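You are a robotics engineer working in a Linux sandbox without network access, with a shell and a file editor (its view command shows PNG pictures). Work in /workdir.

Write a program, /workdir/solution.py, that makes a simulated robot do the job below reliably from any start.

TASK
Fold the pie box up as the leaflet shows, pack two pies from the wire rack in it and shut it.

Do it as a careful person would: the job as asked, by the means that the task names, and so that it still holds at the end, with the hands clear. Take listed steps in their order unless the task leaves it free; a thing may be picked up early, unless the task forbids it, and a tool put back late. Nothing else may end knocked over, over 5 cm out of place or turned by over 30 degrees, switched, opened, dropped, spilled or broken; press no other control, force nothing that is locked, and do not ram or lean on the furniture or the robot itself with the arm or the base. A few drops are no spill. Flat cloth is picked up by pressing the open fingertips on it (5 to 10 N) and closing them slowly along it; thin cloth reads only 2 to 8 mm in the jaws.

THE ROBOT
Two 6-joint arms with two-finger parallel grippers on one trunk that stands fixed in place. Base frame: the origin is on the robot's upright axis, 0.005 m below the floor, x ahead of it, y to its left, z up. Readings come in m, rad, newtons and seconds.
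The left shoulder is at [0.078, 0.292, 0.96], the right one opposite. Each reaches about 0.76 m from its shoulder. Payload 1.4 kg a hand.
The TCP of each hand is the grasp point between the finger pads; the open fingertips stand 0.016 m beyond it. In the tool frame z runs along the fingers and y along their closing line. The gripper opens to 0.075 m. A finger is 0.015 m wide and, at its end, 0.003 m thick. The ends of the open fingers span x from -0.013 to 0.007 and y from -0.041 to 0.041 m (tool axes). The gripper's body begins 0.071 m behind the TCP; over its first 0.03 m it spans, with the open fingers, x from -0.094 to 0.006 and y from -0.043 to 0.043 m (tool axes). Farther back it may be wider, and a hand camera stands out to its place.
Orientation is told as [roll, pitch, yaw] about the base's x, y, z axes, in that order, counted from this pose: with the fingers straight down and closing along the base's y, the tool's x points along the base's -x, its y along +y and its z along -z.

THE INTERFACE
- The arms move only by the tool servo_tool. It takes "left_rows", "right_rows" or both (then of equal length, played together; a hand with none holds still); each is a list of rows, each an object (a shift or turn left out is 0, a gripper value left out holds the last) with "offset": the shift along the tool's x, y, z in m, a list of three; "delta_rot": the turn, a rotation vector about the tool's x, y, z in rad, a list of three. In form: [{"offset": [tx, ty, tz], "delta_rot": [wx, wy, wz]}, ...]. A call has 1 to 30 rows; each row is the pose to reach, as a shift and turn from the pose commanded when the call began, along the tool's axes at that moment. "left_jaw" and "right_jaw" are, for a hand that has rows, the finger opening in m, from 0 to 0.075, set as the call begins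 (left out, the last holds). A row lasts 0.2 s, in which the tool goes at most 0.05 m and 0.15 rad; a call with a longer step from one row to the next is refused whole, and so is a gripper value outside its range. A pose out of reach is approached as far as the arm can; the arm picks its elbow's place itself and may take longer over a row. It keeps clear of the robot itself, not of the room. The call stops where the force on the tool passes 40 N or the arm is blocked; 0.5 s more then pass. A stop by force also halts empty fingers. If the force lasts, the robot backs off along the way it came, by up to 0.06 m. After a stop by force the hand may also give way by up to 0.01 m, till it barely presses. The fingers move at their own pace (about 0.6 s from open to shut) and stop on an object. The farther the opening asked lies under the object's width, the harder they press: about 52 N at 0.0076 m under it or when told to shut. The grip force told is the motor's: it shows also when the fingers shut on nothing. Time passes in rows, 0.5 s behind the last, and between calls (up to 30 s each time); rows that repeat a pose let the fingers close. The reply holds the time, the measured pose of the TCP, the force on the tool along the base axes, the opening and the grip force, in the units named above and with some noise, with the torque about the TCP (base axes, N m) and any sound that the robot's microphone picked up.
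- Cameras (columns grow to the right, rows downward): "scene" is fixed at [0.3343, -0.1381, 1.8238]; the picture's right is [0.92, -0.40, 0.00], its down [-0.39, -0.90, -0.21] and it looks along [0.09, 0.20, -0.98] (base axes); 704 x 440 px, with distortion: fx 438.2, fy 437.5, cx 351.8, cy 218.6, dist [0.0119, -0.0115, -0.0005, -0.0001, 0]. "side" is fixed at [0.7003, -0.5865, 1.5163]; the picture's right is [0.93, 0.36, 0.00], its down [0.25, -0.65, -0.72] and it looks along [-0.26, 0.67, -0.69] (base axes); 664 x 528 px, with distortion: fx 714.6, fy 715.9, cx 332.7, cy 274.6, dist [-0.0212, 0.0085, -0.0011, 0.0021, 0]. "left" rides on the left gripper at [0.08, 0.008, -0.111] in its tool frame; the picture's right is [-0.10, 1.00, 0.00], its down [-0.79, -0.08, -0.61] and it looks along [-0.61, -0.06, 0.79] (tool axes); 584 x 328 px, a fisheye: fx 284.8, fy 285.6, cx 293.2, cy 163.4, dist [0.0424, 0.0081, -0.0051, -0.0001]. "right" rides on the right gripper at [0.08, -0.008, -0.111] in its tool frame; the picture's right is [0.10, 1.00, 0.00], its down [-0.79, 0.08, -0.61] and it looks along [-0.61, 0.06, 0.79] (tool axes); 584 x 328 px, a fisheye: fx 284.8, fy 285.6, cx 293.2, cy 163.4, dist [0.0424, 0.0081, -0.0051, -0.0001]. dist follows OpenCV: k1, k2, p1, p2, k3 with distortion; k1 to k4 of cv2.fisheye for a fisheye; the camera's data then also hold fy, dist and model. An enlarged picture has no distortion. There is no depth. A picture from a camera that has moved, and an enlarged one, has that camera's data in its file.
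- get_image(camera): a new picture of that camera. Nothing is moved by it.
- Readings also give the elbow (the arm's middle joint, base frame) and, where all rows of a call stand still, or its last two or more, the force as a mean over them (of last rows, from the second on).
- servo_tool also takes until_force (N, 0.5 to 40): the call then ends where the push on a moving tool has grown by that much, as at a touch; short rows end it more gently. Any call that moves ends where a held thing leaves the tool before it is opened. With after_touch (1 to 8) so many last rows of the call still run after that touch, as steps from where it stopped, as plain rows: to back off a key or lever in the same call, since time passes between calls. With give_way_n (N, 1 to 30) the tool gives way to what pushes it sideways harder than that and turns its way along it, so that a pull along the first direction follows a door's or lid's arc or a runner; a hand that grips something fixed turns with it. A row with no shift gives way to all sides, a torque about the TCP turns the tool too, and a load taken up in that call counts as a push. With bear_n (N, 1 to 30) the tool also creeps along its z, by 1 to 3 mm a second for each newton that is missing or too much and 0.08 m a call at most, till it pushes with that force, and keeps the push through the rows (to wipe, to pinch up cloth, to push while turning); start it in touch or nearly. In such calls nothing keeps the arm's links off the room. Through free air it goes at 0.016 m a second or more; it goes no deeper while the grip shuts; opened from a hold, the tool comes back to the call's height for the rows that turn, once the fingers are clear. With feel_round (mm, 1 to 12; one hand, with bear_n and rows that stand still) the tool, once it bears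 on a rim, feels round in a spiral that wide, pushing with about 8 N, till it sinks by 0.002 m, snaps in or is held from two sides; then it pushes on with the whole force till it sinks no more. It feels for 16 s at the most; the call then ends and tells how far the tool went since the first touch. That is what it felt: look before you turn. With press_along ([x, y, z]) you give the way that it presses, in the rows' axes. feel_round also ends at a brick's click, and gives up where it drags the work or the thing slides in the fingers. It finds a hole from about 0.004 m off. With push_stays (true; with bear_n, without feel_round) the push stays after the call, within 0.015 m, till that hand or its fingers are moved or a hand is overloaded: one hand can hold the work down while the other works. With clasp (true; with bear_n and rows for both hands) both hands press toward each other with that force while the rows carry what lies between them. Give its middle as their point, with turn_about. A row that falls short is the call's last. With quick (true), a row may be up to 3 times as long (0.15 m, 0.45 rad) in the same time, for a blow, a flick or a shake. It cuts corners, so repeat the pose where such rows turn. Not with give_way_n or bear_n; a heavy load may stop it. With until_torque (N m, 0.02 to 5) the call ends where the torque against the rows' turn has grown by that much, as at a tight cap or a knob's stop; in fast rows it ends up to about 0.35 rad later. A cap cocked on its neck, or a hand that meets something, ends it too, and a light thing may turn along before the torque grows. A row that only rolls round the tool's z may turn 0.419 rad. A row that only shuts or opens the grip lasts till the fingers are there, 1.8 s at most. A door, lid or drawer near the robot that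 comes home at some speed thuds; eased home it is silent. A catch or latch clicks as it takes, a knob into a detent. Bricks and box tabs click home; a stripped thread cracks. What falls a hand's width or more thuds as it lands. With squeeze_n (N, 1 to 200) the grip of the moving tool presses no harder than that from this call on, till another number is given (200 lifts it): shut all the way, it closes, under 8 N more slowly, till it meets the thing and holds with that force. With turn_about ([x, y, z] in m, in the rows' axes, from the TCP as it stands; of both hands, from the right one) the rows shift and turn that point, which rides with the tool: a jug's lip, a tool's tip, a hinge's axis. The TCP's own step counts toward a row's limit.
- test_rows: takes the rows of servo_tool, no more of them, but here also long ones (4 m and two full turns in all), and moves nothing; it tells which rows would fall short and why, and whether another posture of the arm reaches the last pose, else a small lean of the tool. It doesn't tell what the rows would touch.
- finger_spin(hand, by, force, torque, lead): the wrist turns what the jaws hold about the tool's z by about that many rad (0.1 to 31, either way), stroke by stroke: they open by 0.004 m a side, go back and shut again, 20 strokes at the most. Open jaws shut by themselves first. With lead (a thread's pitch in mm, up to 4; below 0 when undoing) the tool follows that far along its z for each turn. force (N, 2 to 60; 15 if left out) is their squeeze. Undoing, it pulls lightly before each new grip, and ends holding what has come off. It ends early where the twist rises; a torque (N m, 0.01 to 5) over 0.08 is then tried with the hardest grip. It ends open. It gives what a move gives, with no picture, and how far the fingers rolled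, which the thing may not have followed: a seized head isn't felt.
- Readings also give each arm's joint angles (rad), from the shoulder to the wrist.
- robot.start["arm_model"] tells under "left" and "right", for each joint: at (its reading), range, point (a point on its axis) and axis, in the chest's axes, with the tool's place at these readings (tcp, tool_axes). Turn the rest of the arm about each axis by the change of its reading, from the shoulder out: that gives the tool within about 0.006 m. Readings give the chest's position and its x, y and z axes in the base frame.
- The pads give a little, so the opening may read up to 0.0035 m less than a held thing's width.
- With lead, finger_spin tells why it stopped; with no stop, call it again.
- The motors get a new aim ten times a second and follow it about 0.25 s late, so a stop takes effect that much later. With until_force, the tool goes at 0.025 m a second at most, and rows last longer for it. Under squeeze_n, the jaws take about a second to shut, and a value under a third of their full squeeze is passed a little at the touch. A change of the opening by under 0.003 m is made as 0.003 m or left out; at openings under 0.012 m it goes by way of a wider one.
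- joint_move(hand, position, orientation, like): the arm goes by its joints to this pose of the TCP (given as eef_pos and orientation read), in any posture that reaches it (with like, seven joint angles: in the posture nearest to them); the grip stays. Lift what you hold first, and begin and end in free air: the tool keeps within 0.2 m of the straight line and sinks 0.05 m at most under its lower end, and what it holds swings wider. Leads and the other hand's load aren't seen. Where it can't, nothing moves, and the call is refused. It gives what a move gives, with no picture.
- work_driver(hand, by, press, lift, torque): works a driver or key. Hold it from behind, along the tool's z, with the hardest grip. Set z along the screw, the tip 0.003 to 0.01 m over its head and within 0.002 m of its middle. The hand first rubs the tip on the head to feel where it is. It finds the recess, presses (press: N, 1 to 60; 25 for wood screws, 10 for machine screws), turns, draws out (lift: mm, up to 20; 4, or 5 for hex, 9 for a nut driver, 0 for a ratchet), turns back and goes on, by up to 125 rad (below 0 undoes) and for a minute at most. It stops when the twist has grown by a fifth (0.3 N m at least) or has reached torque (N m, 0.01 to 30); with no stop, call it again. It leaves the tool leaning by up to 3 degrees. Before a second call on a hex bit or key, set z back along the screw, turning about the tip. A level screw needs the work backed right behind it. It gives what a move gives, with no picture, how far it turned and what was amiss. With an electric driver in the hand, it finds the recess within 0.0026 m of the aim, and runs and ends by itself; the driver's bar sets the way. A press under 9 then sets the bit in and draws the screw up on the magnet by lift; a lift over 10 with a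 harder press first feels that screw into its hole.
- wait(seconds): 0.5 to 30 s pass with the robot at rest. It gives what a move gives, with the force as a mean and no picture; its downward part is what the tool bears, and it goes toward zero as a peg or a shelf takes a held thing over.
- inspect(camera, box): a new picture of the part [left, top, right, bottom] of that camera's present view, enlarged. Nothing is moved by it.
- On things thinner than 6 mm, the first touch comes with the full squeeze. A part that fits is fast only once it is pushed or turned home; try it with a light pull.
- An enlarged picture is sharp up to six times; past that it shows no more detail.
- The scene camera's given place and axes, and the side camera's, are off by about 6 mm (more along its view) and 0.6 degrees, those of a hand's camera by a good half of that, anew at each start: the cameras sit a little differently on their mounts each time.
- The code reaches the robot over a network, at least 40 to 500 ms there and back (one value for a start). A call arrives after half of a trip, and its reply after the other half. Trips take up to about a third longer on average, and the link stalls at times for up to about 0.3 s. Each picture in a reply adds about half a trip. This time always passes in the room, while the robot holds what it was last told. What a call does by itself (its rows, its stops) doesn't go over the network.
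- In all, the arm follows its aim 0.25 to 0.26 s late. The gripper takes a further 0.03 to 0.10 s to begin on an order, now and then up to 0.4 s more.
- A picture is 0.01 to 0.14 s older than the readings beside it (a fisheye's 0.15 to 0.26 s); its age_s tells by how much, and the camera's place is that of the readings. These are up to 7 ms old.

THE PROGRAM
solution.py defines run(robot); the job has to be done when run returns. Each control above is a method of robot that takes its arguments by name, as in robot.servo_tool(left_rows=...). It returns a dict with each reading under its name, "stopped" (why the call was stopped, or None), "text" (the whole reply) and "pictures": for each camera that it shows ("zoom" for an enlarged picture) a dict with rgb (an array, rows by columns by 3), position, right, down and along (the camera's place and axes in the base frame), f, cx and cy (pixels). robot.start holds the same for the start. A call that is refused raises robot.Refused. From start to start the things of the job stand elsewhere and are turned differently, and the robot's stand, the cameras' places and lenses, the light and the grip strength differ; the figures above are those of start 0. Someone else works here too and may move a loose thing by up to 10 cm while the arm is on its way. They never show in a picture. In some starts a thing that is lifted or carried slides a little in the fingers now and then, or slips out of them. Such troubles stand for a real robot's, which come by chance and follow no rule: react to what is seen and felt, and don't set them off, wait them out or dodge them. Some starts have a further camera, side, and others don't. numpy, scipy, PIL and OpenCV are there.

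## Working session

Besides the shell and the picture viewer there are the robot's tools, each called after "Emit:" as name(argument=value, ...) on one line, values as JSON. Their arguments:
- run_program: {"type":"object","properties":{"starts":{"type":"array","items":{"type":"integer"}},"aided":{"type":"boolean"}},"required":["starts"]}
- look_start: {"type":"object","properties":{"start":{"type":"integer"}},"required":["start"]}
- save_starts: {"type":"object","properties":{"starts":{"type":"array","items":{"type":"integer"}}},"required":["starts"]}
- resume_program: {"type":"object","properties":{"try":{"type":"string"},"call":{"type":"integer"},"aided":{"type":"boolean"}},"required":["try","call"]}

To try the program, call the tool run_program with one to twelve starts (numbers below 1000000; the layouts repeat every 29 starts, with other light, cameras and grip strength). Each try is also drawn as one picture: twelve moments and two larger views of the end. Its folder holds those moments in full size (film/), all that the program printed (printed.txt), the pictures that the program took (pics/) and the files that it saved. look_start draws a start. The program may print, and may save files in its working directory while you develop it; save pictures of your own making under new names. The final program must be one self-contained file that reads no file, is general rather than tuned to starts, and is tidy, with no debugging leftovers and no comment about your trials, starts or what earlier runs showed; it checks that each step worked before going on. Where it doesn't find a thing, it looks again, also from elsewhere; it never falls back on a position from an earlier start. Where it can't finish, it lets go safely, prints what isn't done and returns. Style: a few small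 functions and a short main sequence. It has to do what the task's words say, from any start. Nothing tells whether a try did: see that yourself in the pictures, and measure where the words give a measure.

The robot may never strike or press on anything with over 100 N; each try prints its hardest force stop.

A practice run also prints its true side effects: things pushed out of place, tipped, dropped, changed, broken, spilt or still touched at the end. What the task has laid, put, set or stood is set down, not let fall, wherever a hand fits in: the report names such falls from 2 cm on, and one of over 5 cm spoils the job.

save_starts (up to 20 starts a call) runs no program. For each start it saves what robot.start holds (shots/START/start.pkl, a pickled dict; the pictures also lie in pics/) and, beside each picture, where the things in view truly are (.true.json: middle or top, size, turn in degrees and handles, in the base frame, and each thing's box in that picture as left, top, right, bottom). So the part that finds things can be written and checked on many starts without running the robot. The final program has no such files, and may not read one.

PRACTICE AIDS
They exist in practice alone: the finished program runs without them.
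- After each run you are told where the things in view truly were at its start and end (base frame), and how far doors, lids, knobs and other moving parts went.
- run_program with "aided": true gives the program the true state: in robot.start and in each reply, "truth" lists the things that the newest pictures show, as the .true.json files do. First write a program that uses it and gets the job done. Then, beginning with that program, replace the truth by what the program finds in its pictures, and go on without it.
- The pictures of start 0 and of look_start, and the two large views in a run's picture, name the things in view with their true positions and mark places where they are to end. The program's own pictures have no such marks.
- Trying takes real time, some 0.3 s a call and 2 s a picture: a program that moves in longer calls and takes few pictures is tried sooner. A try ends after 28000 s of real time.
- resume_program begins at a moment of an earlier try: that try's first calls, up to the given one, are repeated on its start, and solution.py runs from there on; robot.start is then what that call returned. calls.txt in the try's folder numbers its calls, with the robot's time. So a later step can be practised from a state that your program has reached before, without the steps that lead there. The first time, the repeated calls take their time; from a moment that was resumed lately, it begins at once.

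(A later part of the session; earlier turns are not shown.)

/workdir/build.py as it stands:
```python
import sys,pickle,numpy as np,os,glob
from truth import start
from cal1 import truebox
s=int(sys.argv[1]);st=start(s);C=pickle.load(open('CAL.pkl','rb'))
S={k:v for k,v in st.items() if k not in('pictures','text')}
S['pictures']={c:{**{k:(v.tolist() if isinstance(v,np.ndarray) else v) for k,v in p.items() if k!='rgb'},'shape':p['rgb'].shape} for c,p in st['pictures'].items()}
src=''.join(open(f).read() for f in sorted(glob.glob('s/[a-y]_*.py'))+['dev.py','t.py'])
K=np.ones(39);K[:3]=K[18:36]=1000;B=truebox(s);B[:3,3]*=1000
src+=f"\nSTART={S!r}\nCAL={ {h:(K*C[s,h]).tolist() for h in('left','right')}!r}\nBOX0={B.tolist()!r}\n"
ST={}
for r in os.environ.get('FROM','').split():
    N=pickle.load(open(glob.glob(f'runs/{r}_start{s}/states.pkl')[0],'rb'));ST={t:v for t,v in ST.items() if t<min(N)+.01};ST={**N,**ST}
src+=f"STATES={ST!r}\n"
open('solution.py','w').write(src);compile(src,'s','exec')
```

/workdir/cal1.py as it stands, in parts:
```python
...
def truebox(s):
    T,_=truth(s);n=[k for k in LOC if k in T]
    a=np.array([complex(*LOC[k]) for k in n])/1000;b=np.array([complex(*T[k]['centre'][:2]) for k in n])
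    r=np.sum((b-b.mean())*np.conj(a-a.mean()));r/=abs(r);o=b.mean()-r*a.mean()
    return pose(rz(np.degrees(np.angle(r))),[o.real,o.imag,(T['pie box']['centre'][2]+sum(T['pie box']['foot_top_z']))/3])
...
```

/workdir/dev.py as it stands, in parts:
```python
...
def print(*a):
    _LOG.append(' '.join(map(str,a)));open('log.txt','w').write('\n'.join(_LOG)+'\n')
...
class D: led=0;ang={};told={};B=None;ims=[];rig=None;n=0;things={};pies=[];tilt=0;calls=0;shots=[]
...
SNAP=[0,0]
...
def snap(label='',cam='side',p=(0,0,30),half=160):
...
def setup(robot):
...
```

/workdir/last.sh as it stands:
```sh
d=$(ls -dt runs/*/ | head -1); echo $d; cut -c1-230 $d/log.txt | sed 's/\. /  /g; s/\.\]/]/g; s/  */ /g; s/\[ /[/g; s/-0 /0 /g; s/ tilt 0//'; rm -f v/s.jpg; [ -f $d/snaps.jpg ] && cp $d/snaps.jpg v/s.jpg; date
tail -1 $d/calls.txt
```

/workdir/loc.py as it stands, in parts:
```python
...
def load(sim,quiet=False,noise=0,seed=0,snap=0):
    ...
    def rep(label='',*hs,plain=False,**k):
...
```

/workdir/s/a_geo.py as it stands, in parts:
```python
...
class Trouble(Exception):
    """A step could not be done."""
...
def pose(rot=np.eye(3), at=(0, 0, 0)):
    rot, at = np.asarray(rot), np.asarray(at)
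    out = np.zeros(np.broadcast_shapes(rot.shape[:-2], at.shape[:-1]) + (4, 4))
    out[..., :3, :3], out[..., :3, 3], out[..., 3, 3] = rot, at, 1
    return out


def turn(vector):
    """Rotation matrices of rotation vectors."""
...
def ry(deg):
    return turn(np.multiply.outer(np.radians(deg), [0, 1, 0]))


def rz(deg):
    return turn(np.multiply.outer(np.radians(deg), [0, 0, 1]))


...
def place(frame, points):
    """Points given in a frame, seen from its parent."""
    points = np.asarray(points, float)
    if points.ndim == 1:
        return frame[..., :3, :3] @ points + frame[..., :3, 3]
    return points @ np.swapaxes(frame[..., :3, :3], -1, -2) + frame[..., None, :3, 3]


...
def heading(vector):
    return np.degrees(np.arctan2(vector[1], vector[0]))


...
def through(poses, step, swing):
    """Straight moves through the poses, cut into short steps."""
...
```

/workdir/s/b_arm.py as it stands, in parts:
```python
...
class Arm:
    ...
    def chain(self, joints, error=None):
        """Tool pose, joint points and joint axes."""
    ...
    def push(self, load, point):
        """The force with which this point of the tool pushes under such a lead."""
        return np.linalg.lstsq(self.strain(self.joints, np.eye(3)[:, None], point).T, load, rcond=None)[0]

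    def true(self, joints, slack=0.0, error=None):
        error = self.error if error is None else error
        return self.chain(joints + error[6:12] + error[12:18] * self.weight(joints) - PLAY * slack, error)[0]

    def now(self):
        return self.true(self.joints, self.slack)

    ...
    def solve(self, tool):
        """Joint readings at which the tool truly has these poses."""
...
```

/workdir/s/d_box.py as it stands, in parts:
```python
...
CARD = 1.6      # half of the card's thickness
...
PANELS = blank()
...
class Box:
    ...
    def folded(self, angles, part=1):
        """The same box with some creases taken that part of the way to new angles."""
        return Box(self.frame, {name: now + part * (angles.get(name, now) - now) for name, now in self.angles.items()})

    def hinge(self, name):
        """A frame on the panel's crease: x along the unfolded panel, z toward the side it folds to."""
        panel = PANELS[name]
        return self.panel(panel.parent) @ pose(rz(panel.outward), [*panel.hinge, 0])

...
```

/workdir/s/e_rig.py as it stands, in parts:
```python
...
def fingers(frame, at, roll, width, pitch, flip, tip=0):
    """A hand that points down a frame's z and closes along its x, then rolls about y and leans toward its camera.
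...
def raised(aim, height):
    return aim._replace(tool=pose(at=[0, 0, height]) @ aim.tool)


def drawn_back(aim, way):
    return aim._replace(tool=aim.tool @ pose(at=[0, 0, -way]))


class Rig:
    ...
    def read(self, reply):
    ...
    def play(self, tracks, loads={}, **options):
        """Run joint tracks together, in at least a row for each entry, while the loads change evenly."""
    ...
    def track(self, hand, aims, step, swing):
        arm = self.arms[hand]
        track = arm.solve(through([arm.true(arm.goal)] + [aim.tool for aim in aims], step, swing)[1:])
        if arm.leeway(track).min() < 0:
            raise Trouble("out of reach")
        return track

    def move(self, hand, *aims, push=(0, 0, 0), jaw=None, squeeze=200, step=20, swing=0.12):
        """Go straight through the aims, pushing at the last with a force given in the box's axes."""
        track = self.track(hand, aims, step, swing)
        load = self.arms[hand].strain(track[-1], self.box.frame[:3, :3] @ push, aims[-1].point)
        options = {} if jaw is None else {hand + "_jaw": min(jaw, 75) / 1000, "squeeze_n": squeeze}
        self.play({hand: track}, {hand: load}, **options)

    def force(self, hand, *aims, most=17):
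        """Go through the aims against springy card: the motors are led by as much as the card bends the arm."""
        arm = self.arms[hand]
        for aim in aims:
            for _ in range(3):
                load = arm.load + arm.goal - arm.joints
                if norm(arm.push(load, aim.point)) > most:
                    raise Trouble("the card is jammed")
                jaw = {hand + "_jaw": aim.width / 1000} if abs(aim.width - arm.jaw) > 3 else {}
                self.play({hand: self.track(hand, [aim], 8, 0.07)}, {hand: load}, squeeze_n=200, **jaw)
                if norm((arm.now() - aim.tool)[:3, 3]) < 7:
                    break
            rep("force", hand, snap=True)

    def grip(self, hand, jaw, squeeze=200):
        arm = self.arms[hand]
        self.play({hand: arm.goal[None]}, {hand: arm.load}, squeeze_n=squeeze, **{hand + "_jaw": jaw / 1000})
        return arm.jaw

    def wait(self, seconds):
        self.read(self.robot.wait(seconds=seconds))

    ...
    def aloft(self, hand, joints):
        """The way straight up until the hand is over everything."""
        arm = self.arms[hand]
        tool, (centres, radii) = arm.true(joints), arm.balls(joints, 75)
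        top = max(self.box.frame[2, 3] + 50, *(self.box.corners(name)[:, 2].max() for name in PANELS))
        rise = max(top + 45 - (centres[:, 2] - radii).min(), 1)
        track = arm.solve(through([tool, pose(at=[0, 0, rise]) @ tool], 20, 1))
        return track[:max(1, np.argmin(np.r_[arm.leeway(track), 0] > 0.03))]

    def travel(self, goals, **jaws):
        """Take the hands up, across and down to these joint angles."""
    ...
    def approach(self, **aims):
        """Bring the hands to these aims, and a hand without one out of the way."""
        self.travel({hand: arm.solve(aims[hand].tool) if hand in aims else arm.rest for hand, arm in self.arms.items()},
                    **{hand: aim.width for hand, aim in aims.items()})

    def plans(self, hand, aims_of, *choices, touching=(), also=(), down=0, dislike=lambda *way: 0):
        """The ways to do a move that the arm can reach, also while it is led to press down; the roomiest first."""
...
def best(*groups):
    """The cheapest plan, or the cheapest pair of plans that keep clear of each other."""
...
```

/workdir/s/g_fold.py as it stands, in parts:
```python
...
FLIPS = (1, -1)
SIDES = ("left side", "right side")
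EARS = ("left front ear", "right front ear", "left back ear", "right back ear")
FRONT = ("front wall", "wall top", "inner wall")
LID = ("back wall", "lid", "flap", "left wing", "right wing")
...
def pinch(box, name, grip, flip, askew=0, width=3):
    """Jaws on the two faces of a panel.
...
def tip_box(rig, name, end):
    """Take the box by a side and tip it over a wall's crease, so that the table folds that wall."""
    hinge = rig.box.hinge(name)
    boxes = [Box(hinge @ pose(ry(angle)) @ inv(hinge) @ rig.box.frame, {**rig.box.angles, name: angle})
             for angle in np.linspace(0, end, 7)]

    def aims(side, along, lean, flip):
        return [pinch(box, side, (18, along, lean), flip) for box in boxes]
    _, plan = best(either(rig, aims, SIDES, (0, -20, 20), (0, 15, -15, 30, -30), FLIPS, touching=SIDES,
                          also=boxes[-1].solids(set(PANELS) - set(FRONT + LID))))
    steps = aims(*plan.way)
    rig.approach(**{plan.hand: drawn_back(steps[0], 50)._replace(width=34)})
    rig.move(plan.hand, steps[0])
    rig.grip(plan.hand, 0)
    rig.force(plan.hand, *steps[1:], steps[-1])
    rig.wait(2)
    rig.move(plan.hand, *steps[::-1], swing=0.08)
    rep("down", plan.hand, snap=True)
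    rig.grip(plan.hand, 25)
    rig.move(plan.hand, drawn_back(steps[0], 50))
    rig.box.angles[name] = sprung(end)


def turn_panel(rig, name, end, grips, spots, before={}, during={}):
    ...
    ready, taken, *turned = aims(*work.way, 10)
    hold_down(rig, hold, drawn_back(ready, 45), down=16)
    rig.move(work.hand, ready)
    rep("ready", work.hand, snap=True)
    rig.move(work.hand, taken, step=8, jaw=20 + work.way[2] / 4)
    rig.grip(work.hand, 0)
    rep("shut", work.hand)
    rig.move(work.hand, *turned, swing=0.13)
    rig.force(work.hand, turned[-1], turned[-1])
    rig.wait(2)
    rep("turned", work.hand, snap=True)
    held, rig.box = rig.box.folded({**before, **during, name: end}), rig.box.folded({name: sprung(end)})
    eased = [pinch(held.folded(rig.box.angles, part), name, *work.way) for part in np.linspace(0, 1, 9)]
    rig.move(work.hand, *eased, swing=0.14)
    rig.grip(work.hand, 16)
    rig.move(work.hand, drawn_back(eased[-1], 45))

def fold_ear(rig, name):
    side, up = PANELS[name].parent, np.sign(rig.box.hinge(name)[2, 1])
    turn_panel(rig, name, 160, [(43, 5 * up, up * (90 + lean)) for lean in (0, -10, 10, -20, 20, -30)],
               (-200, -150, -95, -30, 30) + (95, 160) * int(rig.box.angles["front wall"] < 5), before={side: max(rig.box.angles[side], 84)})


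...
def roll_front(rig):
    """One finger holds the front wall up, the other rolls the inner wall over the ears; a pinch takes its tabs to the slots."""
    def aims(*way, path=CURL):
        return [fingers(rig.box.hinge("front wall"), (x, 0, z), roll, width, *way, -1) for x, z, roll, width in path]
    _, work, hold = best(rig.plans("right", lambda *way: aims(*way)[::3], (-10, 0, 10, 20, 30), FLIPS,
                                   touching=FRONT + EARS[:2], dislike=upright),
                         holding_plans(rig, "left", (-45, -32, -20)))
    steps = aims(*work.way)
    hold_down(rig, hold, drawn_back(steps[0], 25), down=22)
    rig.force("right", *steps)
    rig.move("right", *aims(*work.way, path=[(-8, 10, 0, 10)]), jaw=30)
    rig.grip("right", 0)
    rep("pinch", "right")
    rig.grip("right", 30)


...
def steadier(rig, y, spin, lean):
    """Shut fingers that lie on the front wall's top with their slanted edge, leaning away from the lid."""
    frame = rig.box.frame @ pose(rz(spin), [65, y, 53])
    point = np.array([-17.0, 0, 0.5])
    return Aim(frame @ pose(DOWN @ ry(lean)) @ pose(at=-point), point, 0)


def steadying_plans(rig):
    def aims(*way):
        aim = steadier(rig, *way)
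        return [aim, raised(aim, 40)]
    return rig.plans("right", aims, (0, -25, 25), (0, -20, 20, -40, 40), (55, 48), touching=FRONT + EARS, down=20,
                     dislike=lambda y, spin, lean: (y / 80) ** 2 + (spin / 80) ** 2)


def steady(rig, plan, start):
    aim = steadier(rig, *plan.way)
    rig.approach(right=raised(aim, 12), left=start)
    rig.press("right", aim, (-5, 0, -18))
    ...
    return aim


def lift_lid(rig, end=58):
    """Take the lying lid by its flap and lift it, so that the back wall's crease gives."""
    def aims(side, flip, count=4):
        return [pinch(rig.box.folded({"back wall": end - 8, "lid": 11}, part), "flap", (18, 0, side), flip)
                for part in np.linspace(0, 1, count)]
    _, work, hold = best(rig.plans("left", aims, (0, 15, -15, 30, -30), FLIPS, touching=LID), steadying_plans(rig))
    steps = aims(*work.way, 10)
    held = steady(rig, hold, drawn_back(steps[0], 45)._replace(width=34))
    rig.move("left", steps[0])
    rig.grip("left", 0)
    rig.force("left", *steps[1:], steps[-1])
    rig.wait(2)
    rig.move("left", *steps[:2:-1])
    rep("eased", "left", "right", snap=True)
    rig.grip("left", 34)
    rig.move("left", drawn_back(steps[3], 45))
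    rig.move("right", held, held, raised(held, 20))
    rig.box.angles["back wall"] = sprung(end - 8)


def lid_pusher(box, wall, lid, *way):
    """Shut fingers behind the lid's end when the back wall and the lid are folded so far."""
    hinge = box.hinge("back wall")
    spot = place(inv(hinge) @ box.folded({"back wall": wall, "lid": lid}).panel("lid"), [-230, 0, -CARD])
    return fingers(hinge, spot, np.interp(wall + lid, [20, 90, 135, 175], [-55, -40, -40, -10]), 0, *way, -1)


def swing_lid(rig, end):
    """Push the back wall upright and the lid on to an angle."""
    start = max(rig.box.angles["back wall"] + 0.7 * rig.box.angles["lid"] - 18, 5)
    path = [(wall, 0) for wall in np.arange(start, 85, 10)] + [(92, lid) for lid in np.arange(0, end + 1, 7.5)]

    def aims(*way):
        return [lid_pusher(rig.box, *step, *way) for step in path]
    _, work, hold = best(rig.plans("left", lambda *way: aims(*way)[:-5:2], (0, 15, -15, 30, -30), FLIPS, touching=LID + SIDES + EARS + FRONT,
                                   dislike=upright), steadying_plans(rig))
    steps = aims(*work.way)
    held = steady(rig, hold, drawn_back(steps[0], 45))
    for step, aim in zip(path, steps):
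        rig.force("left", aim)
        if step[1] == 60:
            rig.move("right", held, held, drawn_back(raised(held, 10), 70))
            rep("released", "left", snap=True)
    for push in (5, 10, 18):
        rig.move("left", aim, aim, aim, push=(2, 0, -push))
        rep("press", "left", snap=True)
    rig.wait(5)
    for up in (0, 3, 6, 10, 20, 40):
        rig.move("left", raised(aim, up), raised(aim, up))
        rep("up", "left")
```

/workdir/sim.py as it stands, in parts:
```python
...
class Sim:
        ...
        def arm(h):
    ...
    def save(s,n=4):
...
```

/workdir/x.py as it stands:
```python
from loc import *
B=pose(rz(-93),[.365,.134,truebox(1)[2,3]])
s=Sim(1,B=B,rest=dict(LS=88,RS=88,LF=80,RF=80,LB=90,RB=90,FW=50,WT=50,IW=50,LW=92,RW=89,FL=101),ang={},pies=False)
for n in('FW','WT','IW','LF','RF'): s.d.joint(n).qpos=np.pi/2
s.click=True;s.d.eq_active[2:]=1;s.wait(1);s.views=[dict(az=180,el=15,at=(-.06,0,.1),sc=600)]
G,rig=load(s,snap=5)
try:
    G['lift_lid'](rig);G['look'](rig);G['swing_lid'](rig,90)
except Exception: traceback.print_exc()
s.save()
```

View /workdir/v/s.jpg

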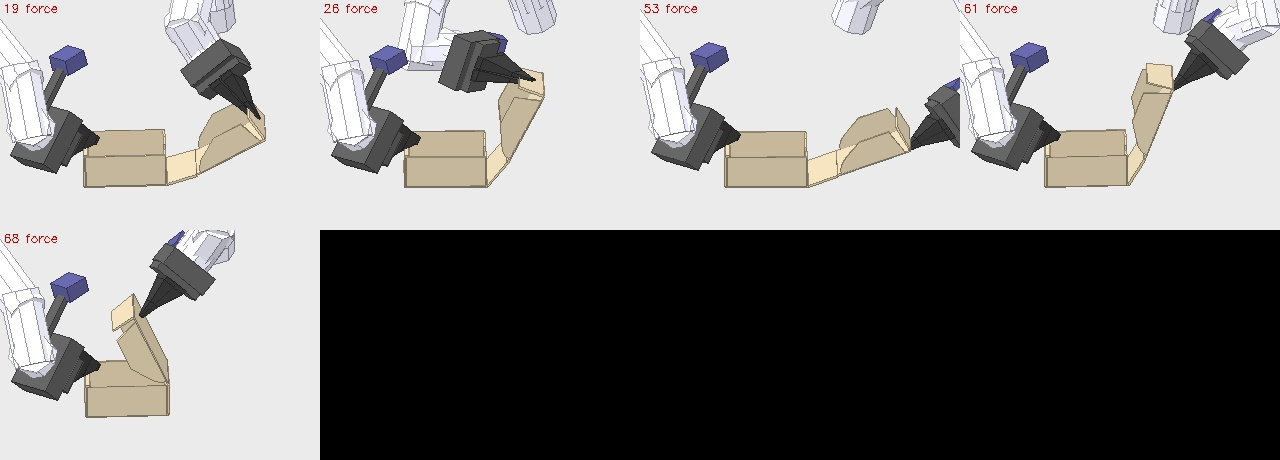

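```bash
cd /workdir && sed -i 's/if step\[1\] == 60/if step[1] == 45/; s/\[-17.0, 0, 0.5\]/[-14.0, 0, 3.5]/' s/g_fold.py && python3 x.py | sed 's/[A-Z]*:[lr]f-*1 5[0-9]//g; s/WT:rf-*1 [0-9]*//g' | tail -18
cat > t.py <<'E'
look=true_look
def pincher(rig, side, lean, flip):
    forward = 1 if side == "left side" else -1
    return pinch(rig.box, side, (30, 20 * forward, lean * forward), flip,0,24)
def pair(rig, aims_of, choices, spots, **options):
    return best(rig.plans('left', aims_of, *choices, **options), rig.plans('right',lambda *w:[pincher(rig,*w),raised(pincher(rig,*w),50)],[s for s in SIDES if s!=D.side],(45,35),FLIPS,touching=SIDES))[1:]
def hold_down(rig,plan,start,**k):
    aim=pincher(rig,*plan.way);rig.approach(right=raised(aim,45),left=start);rig.move('right',aim,step=10);rig.grip('right',0)
def main(robot):
    rig=setup(robot);SNAP[:]=[4,0,dict(p=(-50,0,70),half=190)]
    for e in EARS[2:]:
        D.side=PANELS[e].parent;fold_ear(rig,e);rig.grip('right',24);look(rig)
    lift_lid(rig);look(rig)
    swing_lid(rig,90);look(rig);snap('end',half=130)
E
FROM="032 040 041 042 043 052 053 054" python3 build.py 1
```

```text
force t70 [-3 3 0] 1/0 |LID41 |e[1 -1 1] w-0 | LID:lf-1 3
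force t71 [-3 3 0] 1/0 |LID48 |e[1 -1 1] w-0 | LID:lf-1 3
released t73 [10 4 0] 1/0 |LID44 |e[7 -1 4] w-0 |LID:lf-1 2
force t75 [10 4 0] 1/0 |LID51 |e[1 -1 1] w-0 |LID:lf-1 3
force t76 [10 4 0] 1/0 |LID59 |e[-1 -1 -1] w-0 |LID:lf-1 3
force t77 [10 4 0] 1/0 |LID68 |e[-1 0 -1] w-0 |LID:lf-1 3
force t78 [10 4 0] 1/0 |LID76 |e[-2 0 -1] w-0 |LID:lf1 3
force t79 [10 4 0] 1/0 |LID84 |e[-2 0 -1] w-0 |LID:lf1 3
force t81 [10 5 0] 1/0 |LID93 |e[-2 0 0] w-0 |LID:lf1 3
press t82 [10 5 0] 1/0 | |e[-2 0 -1] w-0 |base:FL 2 BW:LB 2 BW:RB 2 LID:lf1 6
press t83 [10 5 0] 1/0 | |e[-2 0 -1] w-0 |base:FL 12 BW:LB 5 BW:RB 5 LID:lf1 19
press t84 [9 5 0] 1/0 | |e[-2 0 -1] w-0 |base:FL 16 BW:LB 4 BW:RB 4 LID:lf1 24
up t91 [6 5 0] 1/0 |FL104 |e[-5 0 -1] w-0 |base:FL 3 LID:lf1 7
up t92 [7 5 0] 1/0 |LID88 FL101 |e[-1 1 5] w-0 |LID:lf1 2
up t93 [7 5 0] 1/0 | |e[-1 1 2] w-0 |LID:lf1 2
up t94 [8 5 0] 1/0 |LID86 |e[-1 1 4] w-0 |LID:lf1 2
up t95 [12 6 0] 1/0 |BW86 LID83 |e[0 2 4] w-0 |LID:lf-1 2
up t96 [19 6 0] 1/0 |LID73 |e[0 1 4] w-0 |
```

Emit:
resume_program(try="054_start1", call=610, aided=true)

```text
start 1: the program ran to its end; ended at 1563 s after 120 calls; force stops 0; side effects: none; picture: runs/055_start1/film.png
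truly, at the start (base frame, m): pie box middle [0.352, 0.151, 0.725], turned 23.0 degrees; pie middle [0.383, -0.16, 0.751], turned -173.0 degrees; pie box inside top [0.351, 0.152, 0.726], turned 23.0 degrees; pie middle [0.471, -0.155, 0.751], turned -180.0 degrees; wire rack middle [0.427, -0.157, 0.73], turned 93.0 degrees; pie box inner wall middle [0.41, 0.01, 0.725], turned to -0.0 degrees (shut 90.0, open 0.0); pie box wall top middle [0.399, 0.036, 0.725], turned to -0.0 degrees (shut 90.0, open 0.0); pie box left front ear middle [0.289, 0.022, 0.725], turned to -0.0 degrees (shut 90.0, open 0.0); pie box back wall middle [0.315, 0.238, 0.725], turned to -0.0 degrees (shut 90.0, open 0.0); pie box left back ear middle [0.217, 0.197, 0.725], turned to 0.0 degrees (shut 90.0, open 0.0); pie box left side middle [0.253, 0.109, 0.725], turned to 0.0 degrees (shut 90.0, open 0.0); pie box front wall middle [0.388, 0.063, 0.725], turned to -0.0 degrees (shut 90.0, open 0.0); pie box lid middle [0.281, 0.321, 0.725], turned to 0.0 degrees (shut 90.0, open 0.0); pie box left lid wing middle [0.191, 0.287, 0.725], turned to 0.0 degrees (shut 90.0, open 0.0); pie box right back ear middle [0.415, 0.279, 0.725], turned to 0.0 degrees (shut 90.0, open 0.0); pie box right side middle [0.451, 0.192, 0.725], turned to -0.0 degrees (shut 90.0, open 0.0)
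truly, at the end (base frame, m): pie box middle [0.38, 0.146, 0.725], turned 1.0 degrees; pie middle [0.383, -0.16, 0.751], turned -173.0 degrees; pie box inside top [0.38, 0.147, 0.727], turned 1.0 degrees; pie middle [0.471, -0.155, 0.751], turned -180.0 degrees; napkin middle [0.351, -0.435, 0.745], its own corners [[0.298, -0.457, 0.726], [0.361, -0.526, 0.729], [0.409, -0.491, 0.727], [0.353, -0.308, 0.726]], 28% lying open; pie box lid middle [0.378, 0.228, 0.826], turned to 57.0 degrees (shut 90.0, open 0.0); pie box left lid wing middle [0.302, 0.207, 0.823], turned to 91.4 degrees (shut 90.0, open 0.0); pie box lid flap middle [0.379, 0.19, 0.876], turned to 101.3 degrees (shut 90.0, open 0.0); pie box left back ear middle [0.325, 0.211, 0.751], turned to 88.8 degrees (shut 90.0, open 0.0); pie box back wall middle [0.378, 0.231, 0.745], turned to 50.5 degrees (shut 90.0, open 0.0); pie box right lid wing middle [0.456, 0.211, 0.823], turned to 88.7 degrees (shut 90.0, open 0.0); wire rack middle [0.427, -0.157, 0.73], turned 93.0 degrees; pie box right back ear middle [0.431, 0.214, 0.751], turned to 88.1 degrees (shut 90.0, open 0.0); pie box left side middle [0.298, 0.144, 0.751], turned to 89.8 degrees (shut 90.0, open 0.0); pie box right side middle [0.461, 0.148, 0.751], turned to 89.7 degrees (shut 90.0, open 0.0); pie box wall top middle [0.381, 0.08, 0.776], turned to 87.8 degrees (shut 90.0, open 0.0)
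truly, parts that move: pie box inner wall turns from 90 (shut) to 0 (open) degrees: -0 at the start, -0 to 91.5 on the way, 91.4 at the end; pie box wall top turns from 90 (shut) to 0 (open) degrees: -0 at the start, -0 to 90.2 on the way, 87.8 at the end; pie box left front ear turns from 90 (shut) to 0 (open) degrees: -0 at the start, -0 to 90.1 on the way, 89.6 at the end; pie box back wall turns from 90 (shut) to 0 (open) degrees: -0 at the start, -0.1 to 90.6 on the way, 50.5 at the end; pie box left back ear turns from 90 (shut) to 0 (open) degrees: 0 at the start, 0 to 160.4 on the way, 88.8 at the end; pie box left side turns from 90 (shut) to 0 (open) degrees: 0 at the start, 0 to 89.8 on the way, 89.8 at the end; pie box front wall turns from 90 (shut) to 0 (open) degrees: -0 at the start, -0 to 90.5 on the way, 89.4 at the end; pie box lid turns from 90 (shut) to 0 (open) degrees: 0 at the start, 0 to 93.1 on the way, 57 at the end
```

```bash
cd /workdir && sh last.sh
```

```text
runs/055_start1/
resume 1333.4 1332.3
plan 4.18 [('l', 0.48, ((43, np.float64(5.0), np.float64(100.0)), 1, 0)), ('r', 0.04, ('right side', 45, -1))]
ready t1346 [0 2 0] 1/0 |LS89 RS89 LB81 RB81 BW6 FL101 LW92 RW89 LF90 RF90 FW89 WT88 IW92 |e[1 -2 -1] w34 P[0 0 1]
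shut t1349 [0 2 0] 1/0 | |e[0 -1 -1] w2 P[0 0 1]
force t1354 [1 2 1] 1/0 |LB160 |e[-1 0 -1] w2 P[0 -1 1]
force t1355 [1 2 1] 1/0 | |e[-1 0 -1] w2 P[0 -1 1]
turned t1358 [1 2 1] 1/0 | |e[-2 0 -1] w2 P[0 -1 2]
look t1377 [0 0 0] -0/0 |LB93
plan 8.96 [('l', 0.27, ((43, np.float64(-5.0), np.float64(-90.0)), 1, 0)), ('r', 0.05, ('left side', 45, 1))]
ready t1391 [-1 2 0] 1/0 |LID2 |e[-1 0 2] w34 P[0 0 -1]
shut t1394 [0 2 0] 1/0 | |e[-2 0 1] w2 P[0 0 -1]
force t1400 [0 2 0] -0/0 |RB158 |e[0 0 1] w2 P[0 0 -1]
force t1401 [0 2 0] -0/0 | |e[0 0 1] w2 P[0 0 -1]
turned t1404 [0 2 0] -0/0 | |e[0 0 1] w2 P[0 0 -1]
look t1421 [0 0 0] -0/0 |RB92
plan 6.22 [('l', 0.04, (30, 1)), ('r', 0.38, (25, 40, 55))]
steady t1437 [0 0 0] -0/0 | |e[0 0 -4] w0 P[-5 0 -16]
force t1442 [0 0 0] 1/0 |LID4 |e[-1 -2 -1] w2 P[0 0 -1]
force t1443 [-1 0 0] 1/0 |LID6 |e[-1 0 1] w2 P[-1 1 -1]
force t1445 [-1 0 0] -0/0 | |e[-1 0 0] w2 P[0 0 -1]
force t1447 [-1 0 0] -0/0 |LID11 |e[0 1 -1] w2 P[1 -1 0]
force t1448 [-1 0 0] -0/0 | |e[0 1 -1] w2 P[1 -1 0]
force t1450 [-1 0 0] -0/0 |LID14 FL99 |e[-1 0 0] w2 P[1 -1 1]
force t1451 [-1 0 0] -0/0 | |e[0 0 0] w2 P[0 0 0]
force t1454 [-1 0 0] 1/0 | |e[-2 -1 -2] w2 P[2 -2 1]
force t1456 [-1 0 0] 1/0 | |e[0 -1 0] w2 P[1 -1 1]
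force t1457 [-1 0 0] 1/0 | |e[-1 -1 0] w2 P[0 0 1]
eased t1462 [-1 0 0] -0/0 |LID5 FL101 |e[0 0 2] w2 P[0 1 -1] |e[-1 0 -4] w0 P[-5 0 -16]
look t1478 [0 0 0] -0/0 |BW20
plan 0.55 [('l', 0.11, (0, 1)), ('r', 0.26, (0, 40, 55))]
steady t1494 [0 0 0] -0/0 | |e[-2 1 -3] w0 P[-4 0 -15]
force t1496 [-1 0 0] -0/0 | |e[-1 -2 -3] w0 P[-1 0 0]
force t1498 [-1 0 0] -0/0 | |e[-3 1 -2] w0 P[0 0 0]
force t1499 [-1 0 0] -0/0 | |e[0 -1 0] w0 P[0 0 1]
force t1502 [-1 0 0] -0/0 |LID7 |e[-1 -1 0] w0 P[0 0 0]
force t1504 [-1 0 0] -0/0 |LID10 |e[-2 -1 -1] w0 P[0 0 1]
force t1505 [-1 0 0] -0/0 |LID12 |e[-2 0 -1] w0 P[1 0 1]
force t1507 [-1 0 0] -0/0 | |e[-1 -1 0] w0 P[1 0 0]
force t1509 [-1 0 0] -0/0 | |e[0 0 1] w0 P[1 0 0]
force t1512 [-1 0 0] -0/0 |BW84 |e[0 0 1] w0 P[1 0 0]
force t1513 [-1 0 0] -0/0 |BW89 |e[-1 -1 1] w0 P[1 0 -1]
force t1514 [-1 0 0] -0/0 |LID18 |e[-1 0 -1] w0 P[1 0 0]
force t1516 [-1 0 0] -0/0 |LID24 |e[-1 1 2] w0 P[2 0 -1]
force t1518 [-1 0 0] -0/0 |LID33 |e[0 1 0] w0 P[1 0 -1]
force t1519 [-1 0 0] -0/0 |LID40 |e[0 1 0] w0 P[1 0 -1]
force t1520 [-1 0 0] -0/0 |LID47 |e[-1 1 1] w0 P[1 0 -1]
released t1523 [10 1 0] 1/0 |LID43 |e[-1 1 1] w0 P[1 0 -1]
force t1525 [11 0 0] 1/0 |LID51 |e[0 -1 1] w0 P[0 0 -1]
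force t1526 [11 0 0] 1/0 |LID59 |e[0 -1 0] w0 P[0 0 -1]
force t1528 [11 0 0] 1/0 |LID66 |e[-1 -1 1] w0 P[0 0 -1]
force t1530 [12 0 0] 1/0 |LID74 |e[0 0 2] w0 P[0 0 -1]
force t1531 [12 1 0] 1/0 |LID84 |e[-1 1 -1] w0 P[0 0 -1]
force t1532 [12 1 0] 1/0 |LID90 |e[-1 1 3] w0 P[0 0 -2]
press t1534 [12 1 0] 1/0 |LID93 |e[1 0 -3] w0 P[1 0 -3]
press t1536 [12 1 0] 1/0 | |e[0 0 -4] w0 P[2 0 -8]
press t1538 [12 1 0] 1/0 | |e[-1 1 -4] w0 P[1 0 -15]
up t1545 [12 1 0] 1/0 |FL104 |e[0 0 -3] w0 P[0 0 2]
up t1546 [12 0 0] 1/0 |FL101 |e[0 0 -1] w0 P[0 0 0]
up t1548 [12 0 0] 1/0 |LID89 |e[0 0 0] w0 P[0 0 0]
up t1549 [12 1 0] 1/0 |LID87 |e[0 1 0] w0 P[0 0 0]
up t1550 [13 1 0] 1/0 |LID84 |e[0 0 0] w0 P[0 0 0]
up t1552 [15 0 0] 1/0 |BW86 LID75 |e[0 -1 -1] w0 P[0 0 0]
look t1560 [0 0 0] -0/0 |LB89 RB88 BW50 LID57
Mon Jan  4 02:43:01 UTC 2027
730 1562.3 s inspect
```

View /workdir/v/s.jpg

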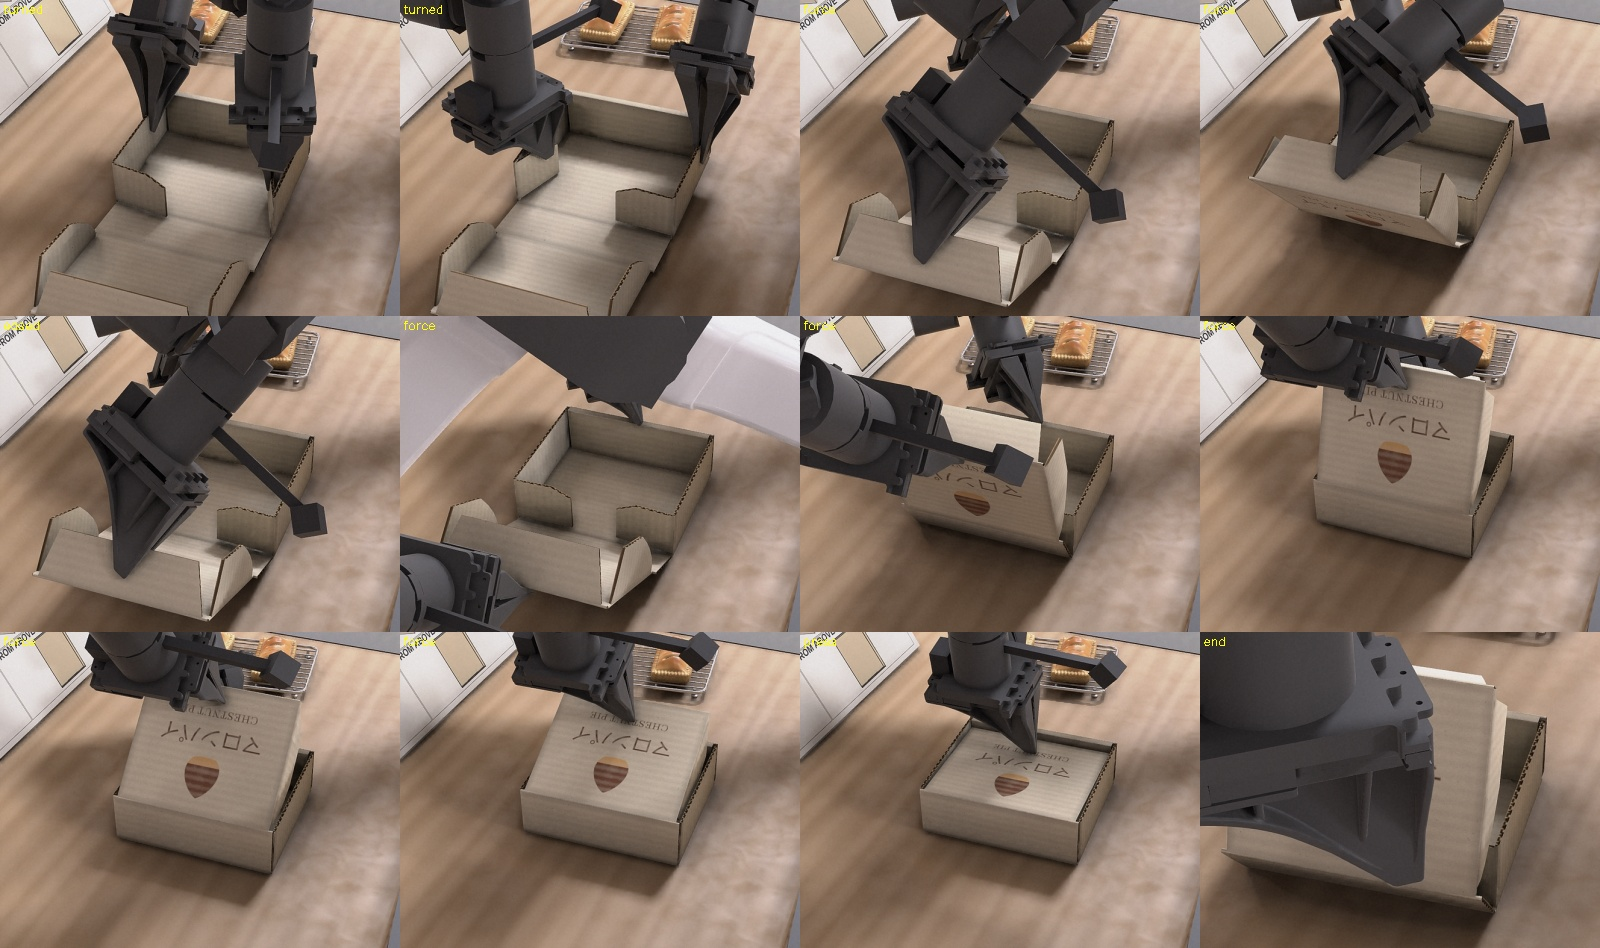

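```bash
cd /workdir
python3 - <<'E'
s=open('s/e_rig.py').read()
a=s.index('    def force(');b=s.index('    def grip(')
s=s[:a]+'''    def force(self, most=17, **paths):
        """Go through aims against springy card: the motors are led by as much as the card bends the arms."""
        for aims in zip(*paths.values()):
            aims = {self.arms[hand]: aim for hand, aim in zip(paths, aims)}
            for _ in range(3):
                loads = {arm.hand: arm.load + arm.goal - arm.joints for arm in aims}
                if any(norm(arm.push(loads[arm.hand], aim.point)) > most for arm, aim in aims.items()):
                    raise Trouble("the card is jammed")
                jaws = {arm.hand + "_jaw": aim.width / 1000 for arm, aim in aims.items() if abs(aim.width - arm.jaw) > 3}
                self.play({arm.hand: self.track(arm.hand, [aim], 8, 0.07) for arm, aim in aims.items()}, loads, squeeze_n=200, **jaws)
                if all(norm((arm.now() - aim.tool)[:3, 3]) < 7 for arm, aim in aims.items()):
                    break
            rep("force", *paths, snap=True)

'''+s[b:]
open('s/e_rig.py','w').write(s)
s=open('s/g_fold.py').read()
s=s.replace("rig.force(plan.hand, *steps[1:], steps[-1])","rig.force(**{plan.hand: steps[1:] + steps[-1:]})")
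s=s.replace("rig.force(work.hand, turned[-1], turned[-1])","rig.force(**{work.hand: turned[-1:] * 2})")
s=s.replace('rig.force("right", *steps)','rig.force(right=steps)')
s=s.replace('rig.force("left", *steps[1:], steps[-1])','rig.force(left=steps[1:] + steps[-1:])')
a=s.index('def lid_pusher')
s=s[:a]+'''def behind(box, wall, name, radius, gap=CARD + 1):
    """A spot on the outer face of a panel, so far from its crease, as seen from the crease of a wall."""
    return place(inv(box.hinge(wall)) @ box.hinge(name) @ pose(ry(-box.angles[name])), [radius, 0, -gap])


def astride(frame, upper, lower, *way):
    """A hand with its two fingertips at two spots, or with the upper one there where it would lie too flat."""
    span = (lower - upper)[::2]
    return fingers(frame, upper, max(heading(span), -62), min(norm(span), 74), *way, -1)


def raise_back(rig):
    """Push the back wall upright with a finger behind the end of the lid."""
    def aims(*way):
        return [fingers(rig.box.hinge("back wall"), behind(rig.box.folded({"back wall": wall, "lid": 0}), "back wall", "lid", 110),
                        np.interp(wall, [20, 90], [-55, -40]), 0, *way, -1)
                for wall in np.linspace(max(rig.box.angles["back wall"] - 16, 5), 99, 9)]
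    _, work, hold = best(rig.plans("left", aims, (0, 15, -15, 30, -30), FLIPS, touching=LID, dislike=upright), steadying_plans(rig))
    steps = aims(*work.way)
    held = steady(rig, hold, drawn_back(steps[0], 45))
    rig.force(left=steps)
    rig.wait(3)
    rig.move("left", *steps[:1:-1], drawn_back(steps[2], 45))
    rig.move("right", held, held, raised(held, 20))


def shut_lid(rig):
    """The left hand brings back wall and lid over and holds them; the right tucks the flap in behind the front wall."""
    box, sag = rig.box, rig.box.angles["lid"]

    def over(wall, lid, radius, *way):
        bent = box.folded({"back wall": wall, "lid": lid})
        aim = astride(box.hinge("back wall"), behind(bent, "back wall", "lid", radius), behind(bent, "back wall", "back wall", 38), *way)
        return aim

    def tuck(lid, flap, *way):
        upper = behind(box.folded({"back wall": 90, "lid": lid, "flap": flap}), "front wall", "flap", 27, 4)
        return astride(box.hinge("front wall") @ pose(at=[-2, 0, 0]), upper, np.array([upper[0] + 13.5, 0, max(upper[2] - 38, 40)]), *way)
    swing = [(wall, sag, 62 * (sag < 25)) for wall in np.linspace(box.angles["back wall"] - 10, 91, 6)]
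    swing += [(91, sag, radius) for radius in (20, 40) if sag >= 25] + [(91, lid, 62) for lid in np.arange(56, sag - 8, -8)[::-1]]
    tucks = [(65, flap) for flap in np.linspace(box.angles["flap"] - 25, 101, 7)] + [(65, 101), (69, 102), (73, 103), (76, 102)]
    _, left, right = best(
        rig.plans("left", lambda *way: [over(*step, *way) for step in swing[::3] + [(91, 90, 62)]], (0, 15, -15, 30, -30), FLIPS,
                  touching=LID + EARS, dislike=upright),
        rig.plans("right", lambda *way: [tuck(*step, *way) for step in tucks[::5]], (0, 15, -15, 30, -30), FLIPS,
                  touching=FRONT + EARS, dislike=upright))
    steps = [over(*step, *left.way) for step in swing]
    held = steady(rig, best([left], steadying_plans(rig))[2], drawn_back(steps[0], 80))
    rig.force(left=steps)
    rig.move("right", held, held, raised(held, 10), drawn_back(raised(held, 10), 70))
    rep("released", "left", snap=True)
    ready = drawn_back(tuck(*tucks[0], *right.way), 40)
    rig.travel({"right": rig.arms["right"].solve(ready.tool)}, right=ready.width)
    rig.force(left=[over(91, lid, 62, *left.way) for lid, _ in tucks], right=[tuck(*step, *right.way) for step in tucks])
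    rig.move("right", drawn_back(tuck(*tucks[-1], *right.way), 40))
    rep("tucked", "left", snap=True)
    rig.force(left=[over(91, lid, 62, *left.way) for lid in (80, 85, 90, 92)], most=22)
    aim = over(91, 92, 62, *left.way)
    rig.move("left", aim, aim, push=(0, 0, -16))
    rig.wait(5)
    rep("pressed", "left", snap=True)
    rig.move("left", aim, aim, raised(aim, 30), step=5)
    rep("up", "left", snap=True)
'''
open('s/g_fold.py','w').write(s)
E
cat > x.py <<'E'
from loc import *
import sys
B=pose(rz(-93),[.365,.134,truebox(1)[2,3]])
s=Sim(1,B=B,rest=dict(LS=88,RS=88,LF=80,RF=80,LB=90,RB=90,FW=50,WT=50,IW=50,LW=92,RW=89,FL=52,BW=49),ang={},pies=True,mucard=float(sys.argv[1]))
for n in('FW','WT','IW','LF','RF'): s.d.joint(n).qpos=np.pi/2
s.click=True;s.d.eq_active[2:]=1;s.wait(1);s.views=[dict(az=180,el=5,at=(-.03,0,.08),sc=800,hide=('RS','RW'))]
G,rig=load(s,snap=3)
try:
    G['shut_lid'](rig);s.wait(3);G['rep']('end')
except Exception: traceback.print_exc()
s.save()
E
python3 x.py .45 | sed 's/[A-Z]*:[lr]f-*1 5[0-9]//g; s/WT:rf-*1 [0-9]*//g'
```

```text
plan 1.27 [('l', 1.14, (15, 1)), ('r', 0.0, (0, -1))]
plan 1.59 [('l', 1.14, (15, 1)), ('r', 0.27, (0, 40, 55))]
steady t14 [-1 0 0] -0/0 |BW23 |e[-1 0 1] w-0 |
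force t17 [-3 2 0] -1/0 |BW17 FL82 |e[-4 -1 6] w74 |pie-0.031:base 3 pie0.031:base 3  lpalm:FL 5
force t18 [-4 4 0] -1/0 |BW21 LID2 FL92 |e[0 1 2] w74 |pie-0.031:base 3 pie0.031:base 3  lpalm:FL 6
force t22 [3 9 0] -1/0 |BW26 FL88 |e[-1 9 3] w74 | lpalm:FL 6
force t24 [16 13 0] 2/0 |LID7 FL85 |e[-1 -2 1] w74 | lpalm:FL 6
force t25 [26 19 0] 2/0 |BW28 FL82 |e[-5 0 3] w74 | lpalm:FL 6Traceback (most recent call last):
  File "/workdir/x.py", line 9, in <module>
    G['shut_lid'](rig);s.wait(3);G['rep']('end')
    ~~~~~~~~~~~~~^^^^^
  File "sol", line 891, in shut_lid
  File "sol", line 461, in force
Trouble: the card is jammed
```

View /workdir/v/s.jpg

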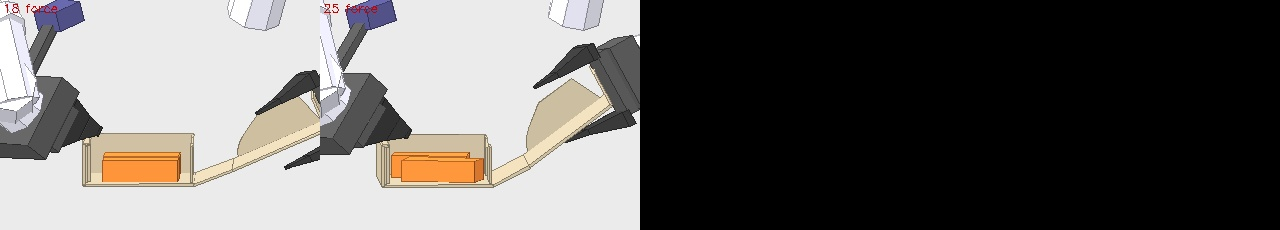

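```bash
cd /workdir && cat > y.py <<'E'
exec(open('x.py').read().split('try:')[0]);np.set_printoptions(precision=2,suppress=True,linewidth=200)
def tr(goals,**k):
    for h in goals:
        a=rig.arms[h]
        for q in(a.goal,goals[h]):
            t=rig.aloft(h,q);print(h,len(t),t[0],t[-1],(inv(rig.box.frame)@a.true(t[[0,-1]]))[:,:3,3].ravel())
    raise SystemExit
rig.travel=tr;G['shut_lid'](rig)
E
python3 y.py .45
```

```text
plan 1.27 [('l', 1.14, (15, 1)), ('r', 0.0, (0, -1))]
plan 1.59 [('l', 1.14, (15, 1)), ('r', 0.27, (0, 40, 55))]
left 2 [0.44 0.11 1.61 1.42 1.58 0.44] [0.44 0.11 1.6  1.42 1.58 0.44] [-33.9  -77.23 281.26 -33.9  -77.23 282.26]
left 4 [-0.68  1.04  1.45  1.35  0.63 -0.94] [-0.68  0.91  1.44  1.49  0.63 -0.94] [-263.58  -18.21   72.3  -263.59  -18.2   131.17]
right 2 [0.42 0.45 1.45 1.23 1.56 0.42] [0.42 0.45 1.44 1.24 1.56 0.42] [271.28  19.36 211.48 271.28  19.36 212.48]
right 10 [0.55 1.15 1.22 0.91 0.62 1.41] [0.55 0.88 1.03 1.36 0.62 1.41] [ 60.9   -3.23  78.54  60.9   -3.23 245.3 ]
```

```bash
cd /workdir && python3 - <<'E'
s=open('s/e_rig.py').read()
s=s.replace('''        track = arm.solve(through([tool, pose(at=[0, 0, rise]) @ tool], 20, 1))
''','''        tools = through([tool, pose(at=[0, 0, rise]) @ tool], 20, 1)
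        for _ in range(5):
            track = arm.solve(tools)
            excess = np.maximum(track[:, 3:4] - max(joints[3], arm.limits[1, 3] - 0.08), 0)
            tools[:, :3, :3] = turn(-0.7 * excess * arm.chain(track)[2][:, 3]) @ tools[:, :3, :3]
''').replace("until the hand is over everything.","until the hand is over everything; it leans where its wrist can bend no more.")
open('s/e_rig.py','w').write(s)
E
python3 x.py .45 | sed 's/[A-Z]*:[lr]f-*1 5[0-9]//g; s/WT:rf-*1 [0-9]*//g'
```

```text
plan 1.27 [('l', 1.14, (15, 1)), ('r', 0.0, (0, -1))]
plan 1.59 [('l', 1.14, (15, 1)), ('r', 0.27, (0, 40, 55))]
steady t14 [0 0 0] 0/0 | |e[-1 0 1] w-0 |
force t16 [0 0 0] 0/0 | |e[1 2 5] w74 |table:lf1 2 
force t18 [0 0 0] 0/0 | |e[0 0 -3] w74 |
force t19 [0 0 0] 0/0 |BW56 LID1 |e[-1 0 -2] w74 |
force t20 [0 0 0] 0/0 |BW66 |e[-2 0 -3] w74 |
force t22 [0 0 0] 0/0 |BW77 LID5 |e[-2 0 -1] w74 | LID:lf-1 2
force t23 [0 0 0] 0/0 |BW87 |e[-1 0 -1] w74 | LID:lf-1 2
force t24 [0 0 0] 0/0 |BW83 |e[0 0 2] w74 | LID:lf-1 2
force t25 [0 0 0] 0/0 |BW88 LID7 |e[1 1 2] w74 | LID:lf-1 2
force t26 [0 0 0] 0/0 |BW90 LID10 |e[0 0 1] w74 | LID:lf-1 3
force t27 [0 0 0] 0/0 |LID16 |e[-1 0 2] w74 | BW:LB 2 BW:RB 2 LID:lf-1 4
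force t28 [0 0 0] 0/0 |LID25 |e[0 0 1] w74 | BW:LB 2 BW:RB 2 LID:lf-1 4
force t29 [0 0 0] 0/0 |LID33 |e[0 0 1] w74 | BW:LB 2 BW:RB 2 LID:lf-1 4
force t31 [0 0 0] 0/0 |LID40 |e[0 0 1] w74 | BW:LB 2 BW:RB 3 LID:lf-1 4
force t32 [0 0 0] 0/0 |LID49 |e[0 1 0] w74 | BW:LB 2 BW:RB 2 LID:lf-1 4
force t33 [0 0 0] 0/0 |LID57 |e[0 0 0] w74 | BW:LB 2 BW:RB 2 LID:lf-1 5
released t35 [7 0 0] 1/0 |LID53 |e[5 0 3] w74 |LID:lf-1 3
force t45 [10 0 0] 1/0 |LID59 |e[5 1 5] w74 |e[-2 1 3] w40 |LID:lf-1 4
force t46 [9 0 0] 1/0 |LID63 FL54 |e[2 1 2] w74 |e[-2 1 3] w40 |LID:lf-1 4
force t47 [9 1 0] 1/0 |BW87 LID67 FL57 |e[-1 1 -1] w71 |e[-1 1 2] w40 |LID:lf-1 3
force t48 [9 1 0] 1/0 |LID70 FL60 |e[-5 -1 -3] w71 |e[1 1 2] w40 |FL:rf1 2
force t49 [5 1 0] 1/0 |BW84 LID73 FL62 |e[-4 -2 -3] w71 |e[0 1 3] w40 |FL:rf1 3
force t50 [0 1 0] 0/0 |LID75 FL66 |e[-2 -3 -2] w71 |e[1 1 0] w40 |BW:lf1 3 FL:rf1 5 LW:LB 2
force t50 [-2 1 0] 0/0 |FL72 |e[-5 -2 -3] w71 |e[4 1 -2] w40 |BW:lf1 3 FL:rf1 5 LW:LB 1
force t51 [-3 1 0] 0/0 |FL74 |e[-6 -1 -4] w72 |e[1 1 -1] w40 |BW:lf1 4 FL:rf1 6 LW:LB 2
force t52 [-4 1 0] 0/0 |LID78 |e[-6 -1 -3] w72 |e[0 1 2] w34 |FW:FL 5 BW:lf1 5 LID:lf-1 9 FL:rf1 9Traceback (most recent call last):
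  File "/workdir/x.py", line 9, in <module>
    G['shut_lid'](rig);s.wait(3);G['rep']('end')
    ~~~~~~~~~~~~~^^^^^
  File "sol", line 900, in shut_lid
  File "sol", line 461, in force
Trouble: the card is jammed
```

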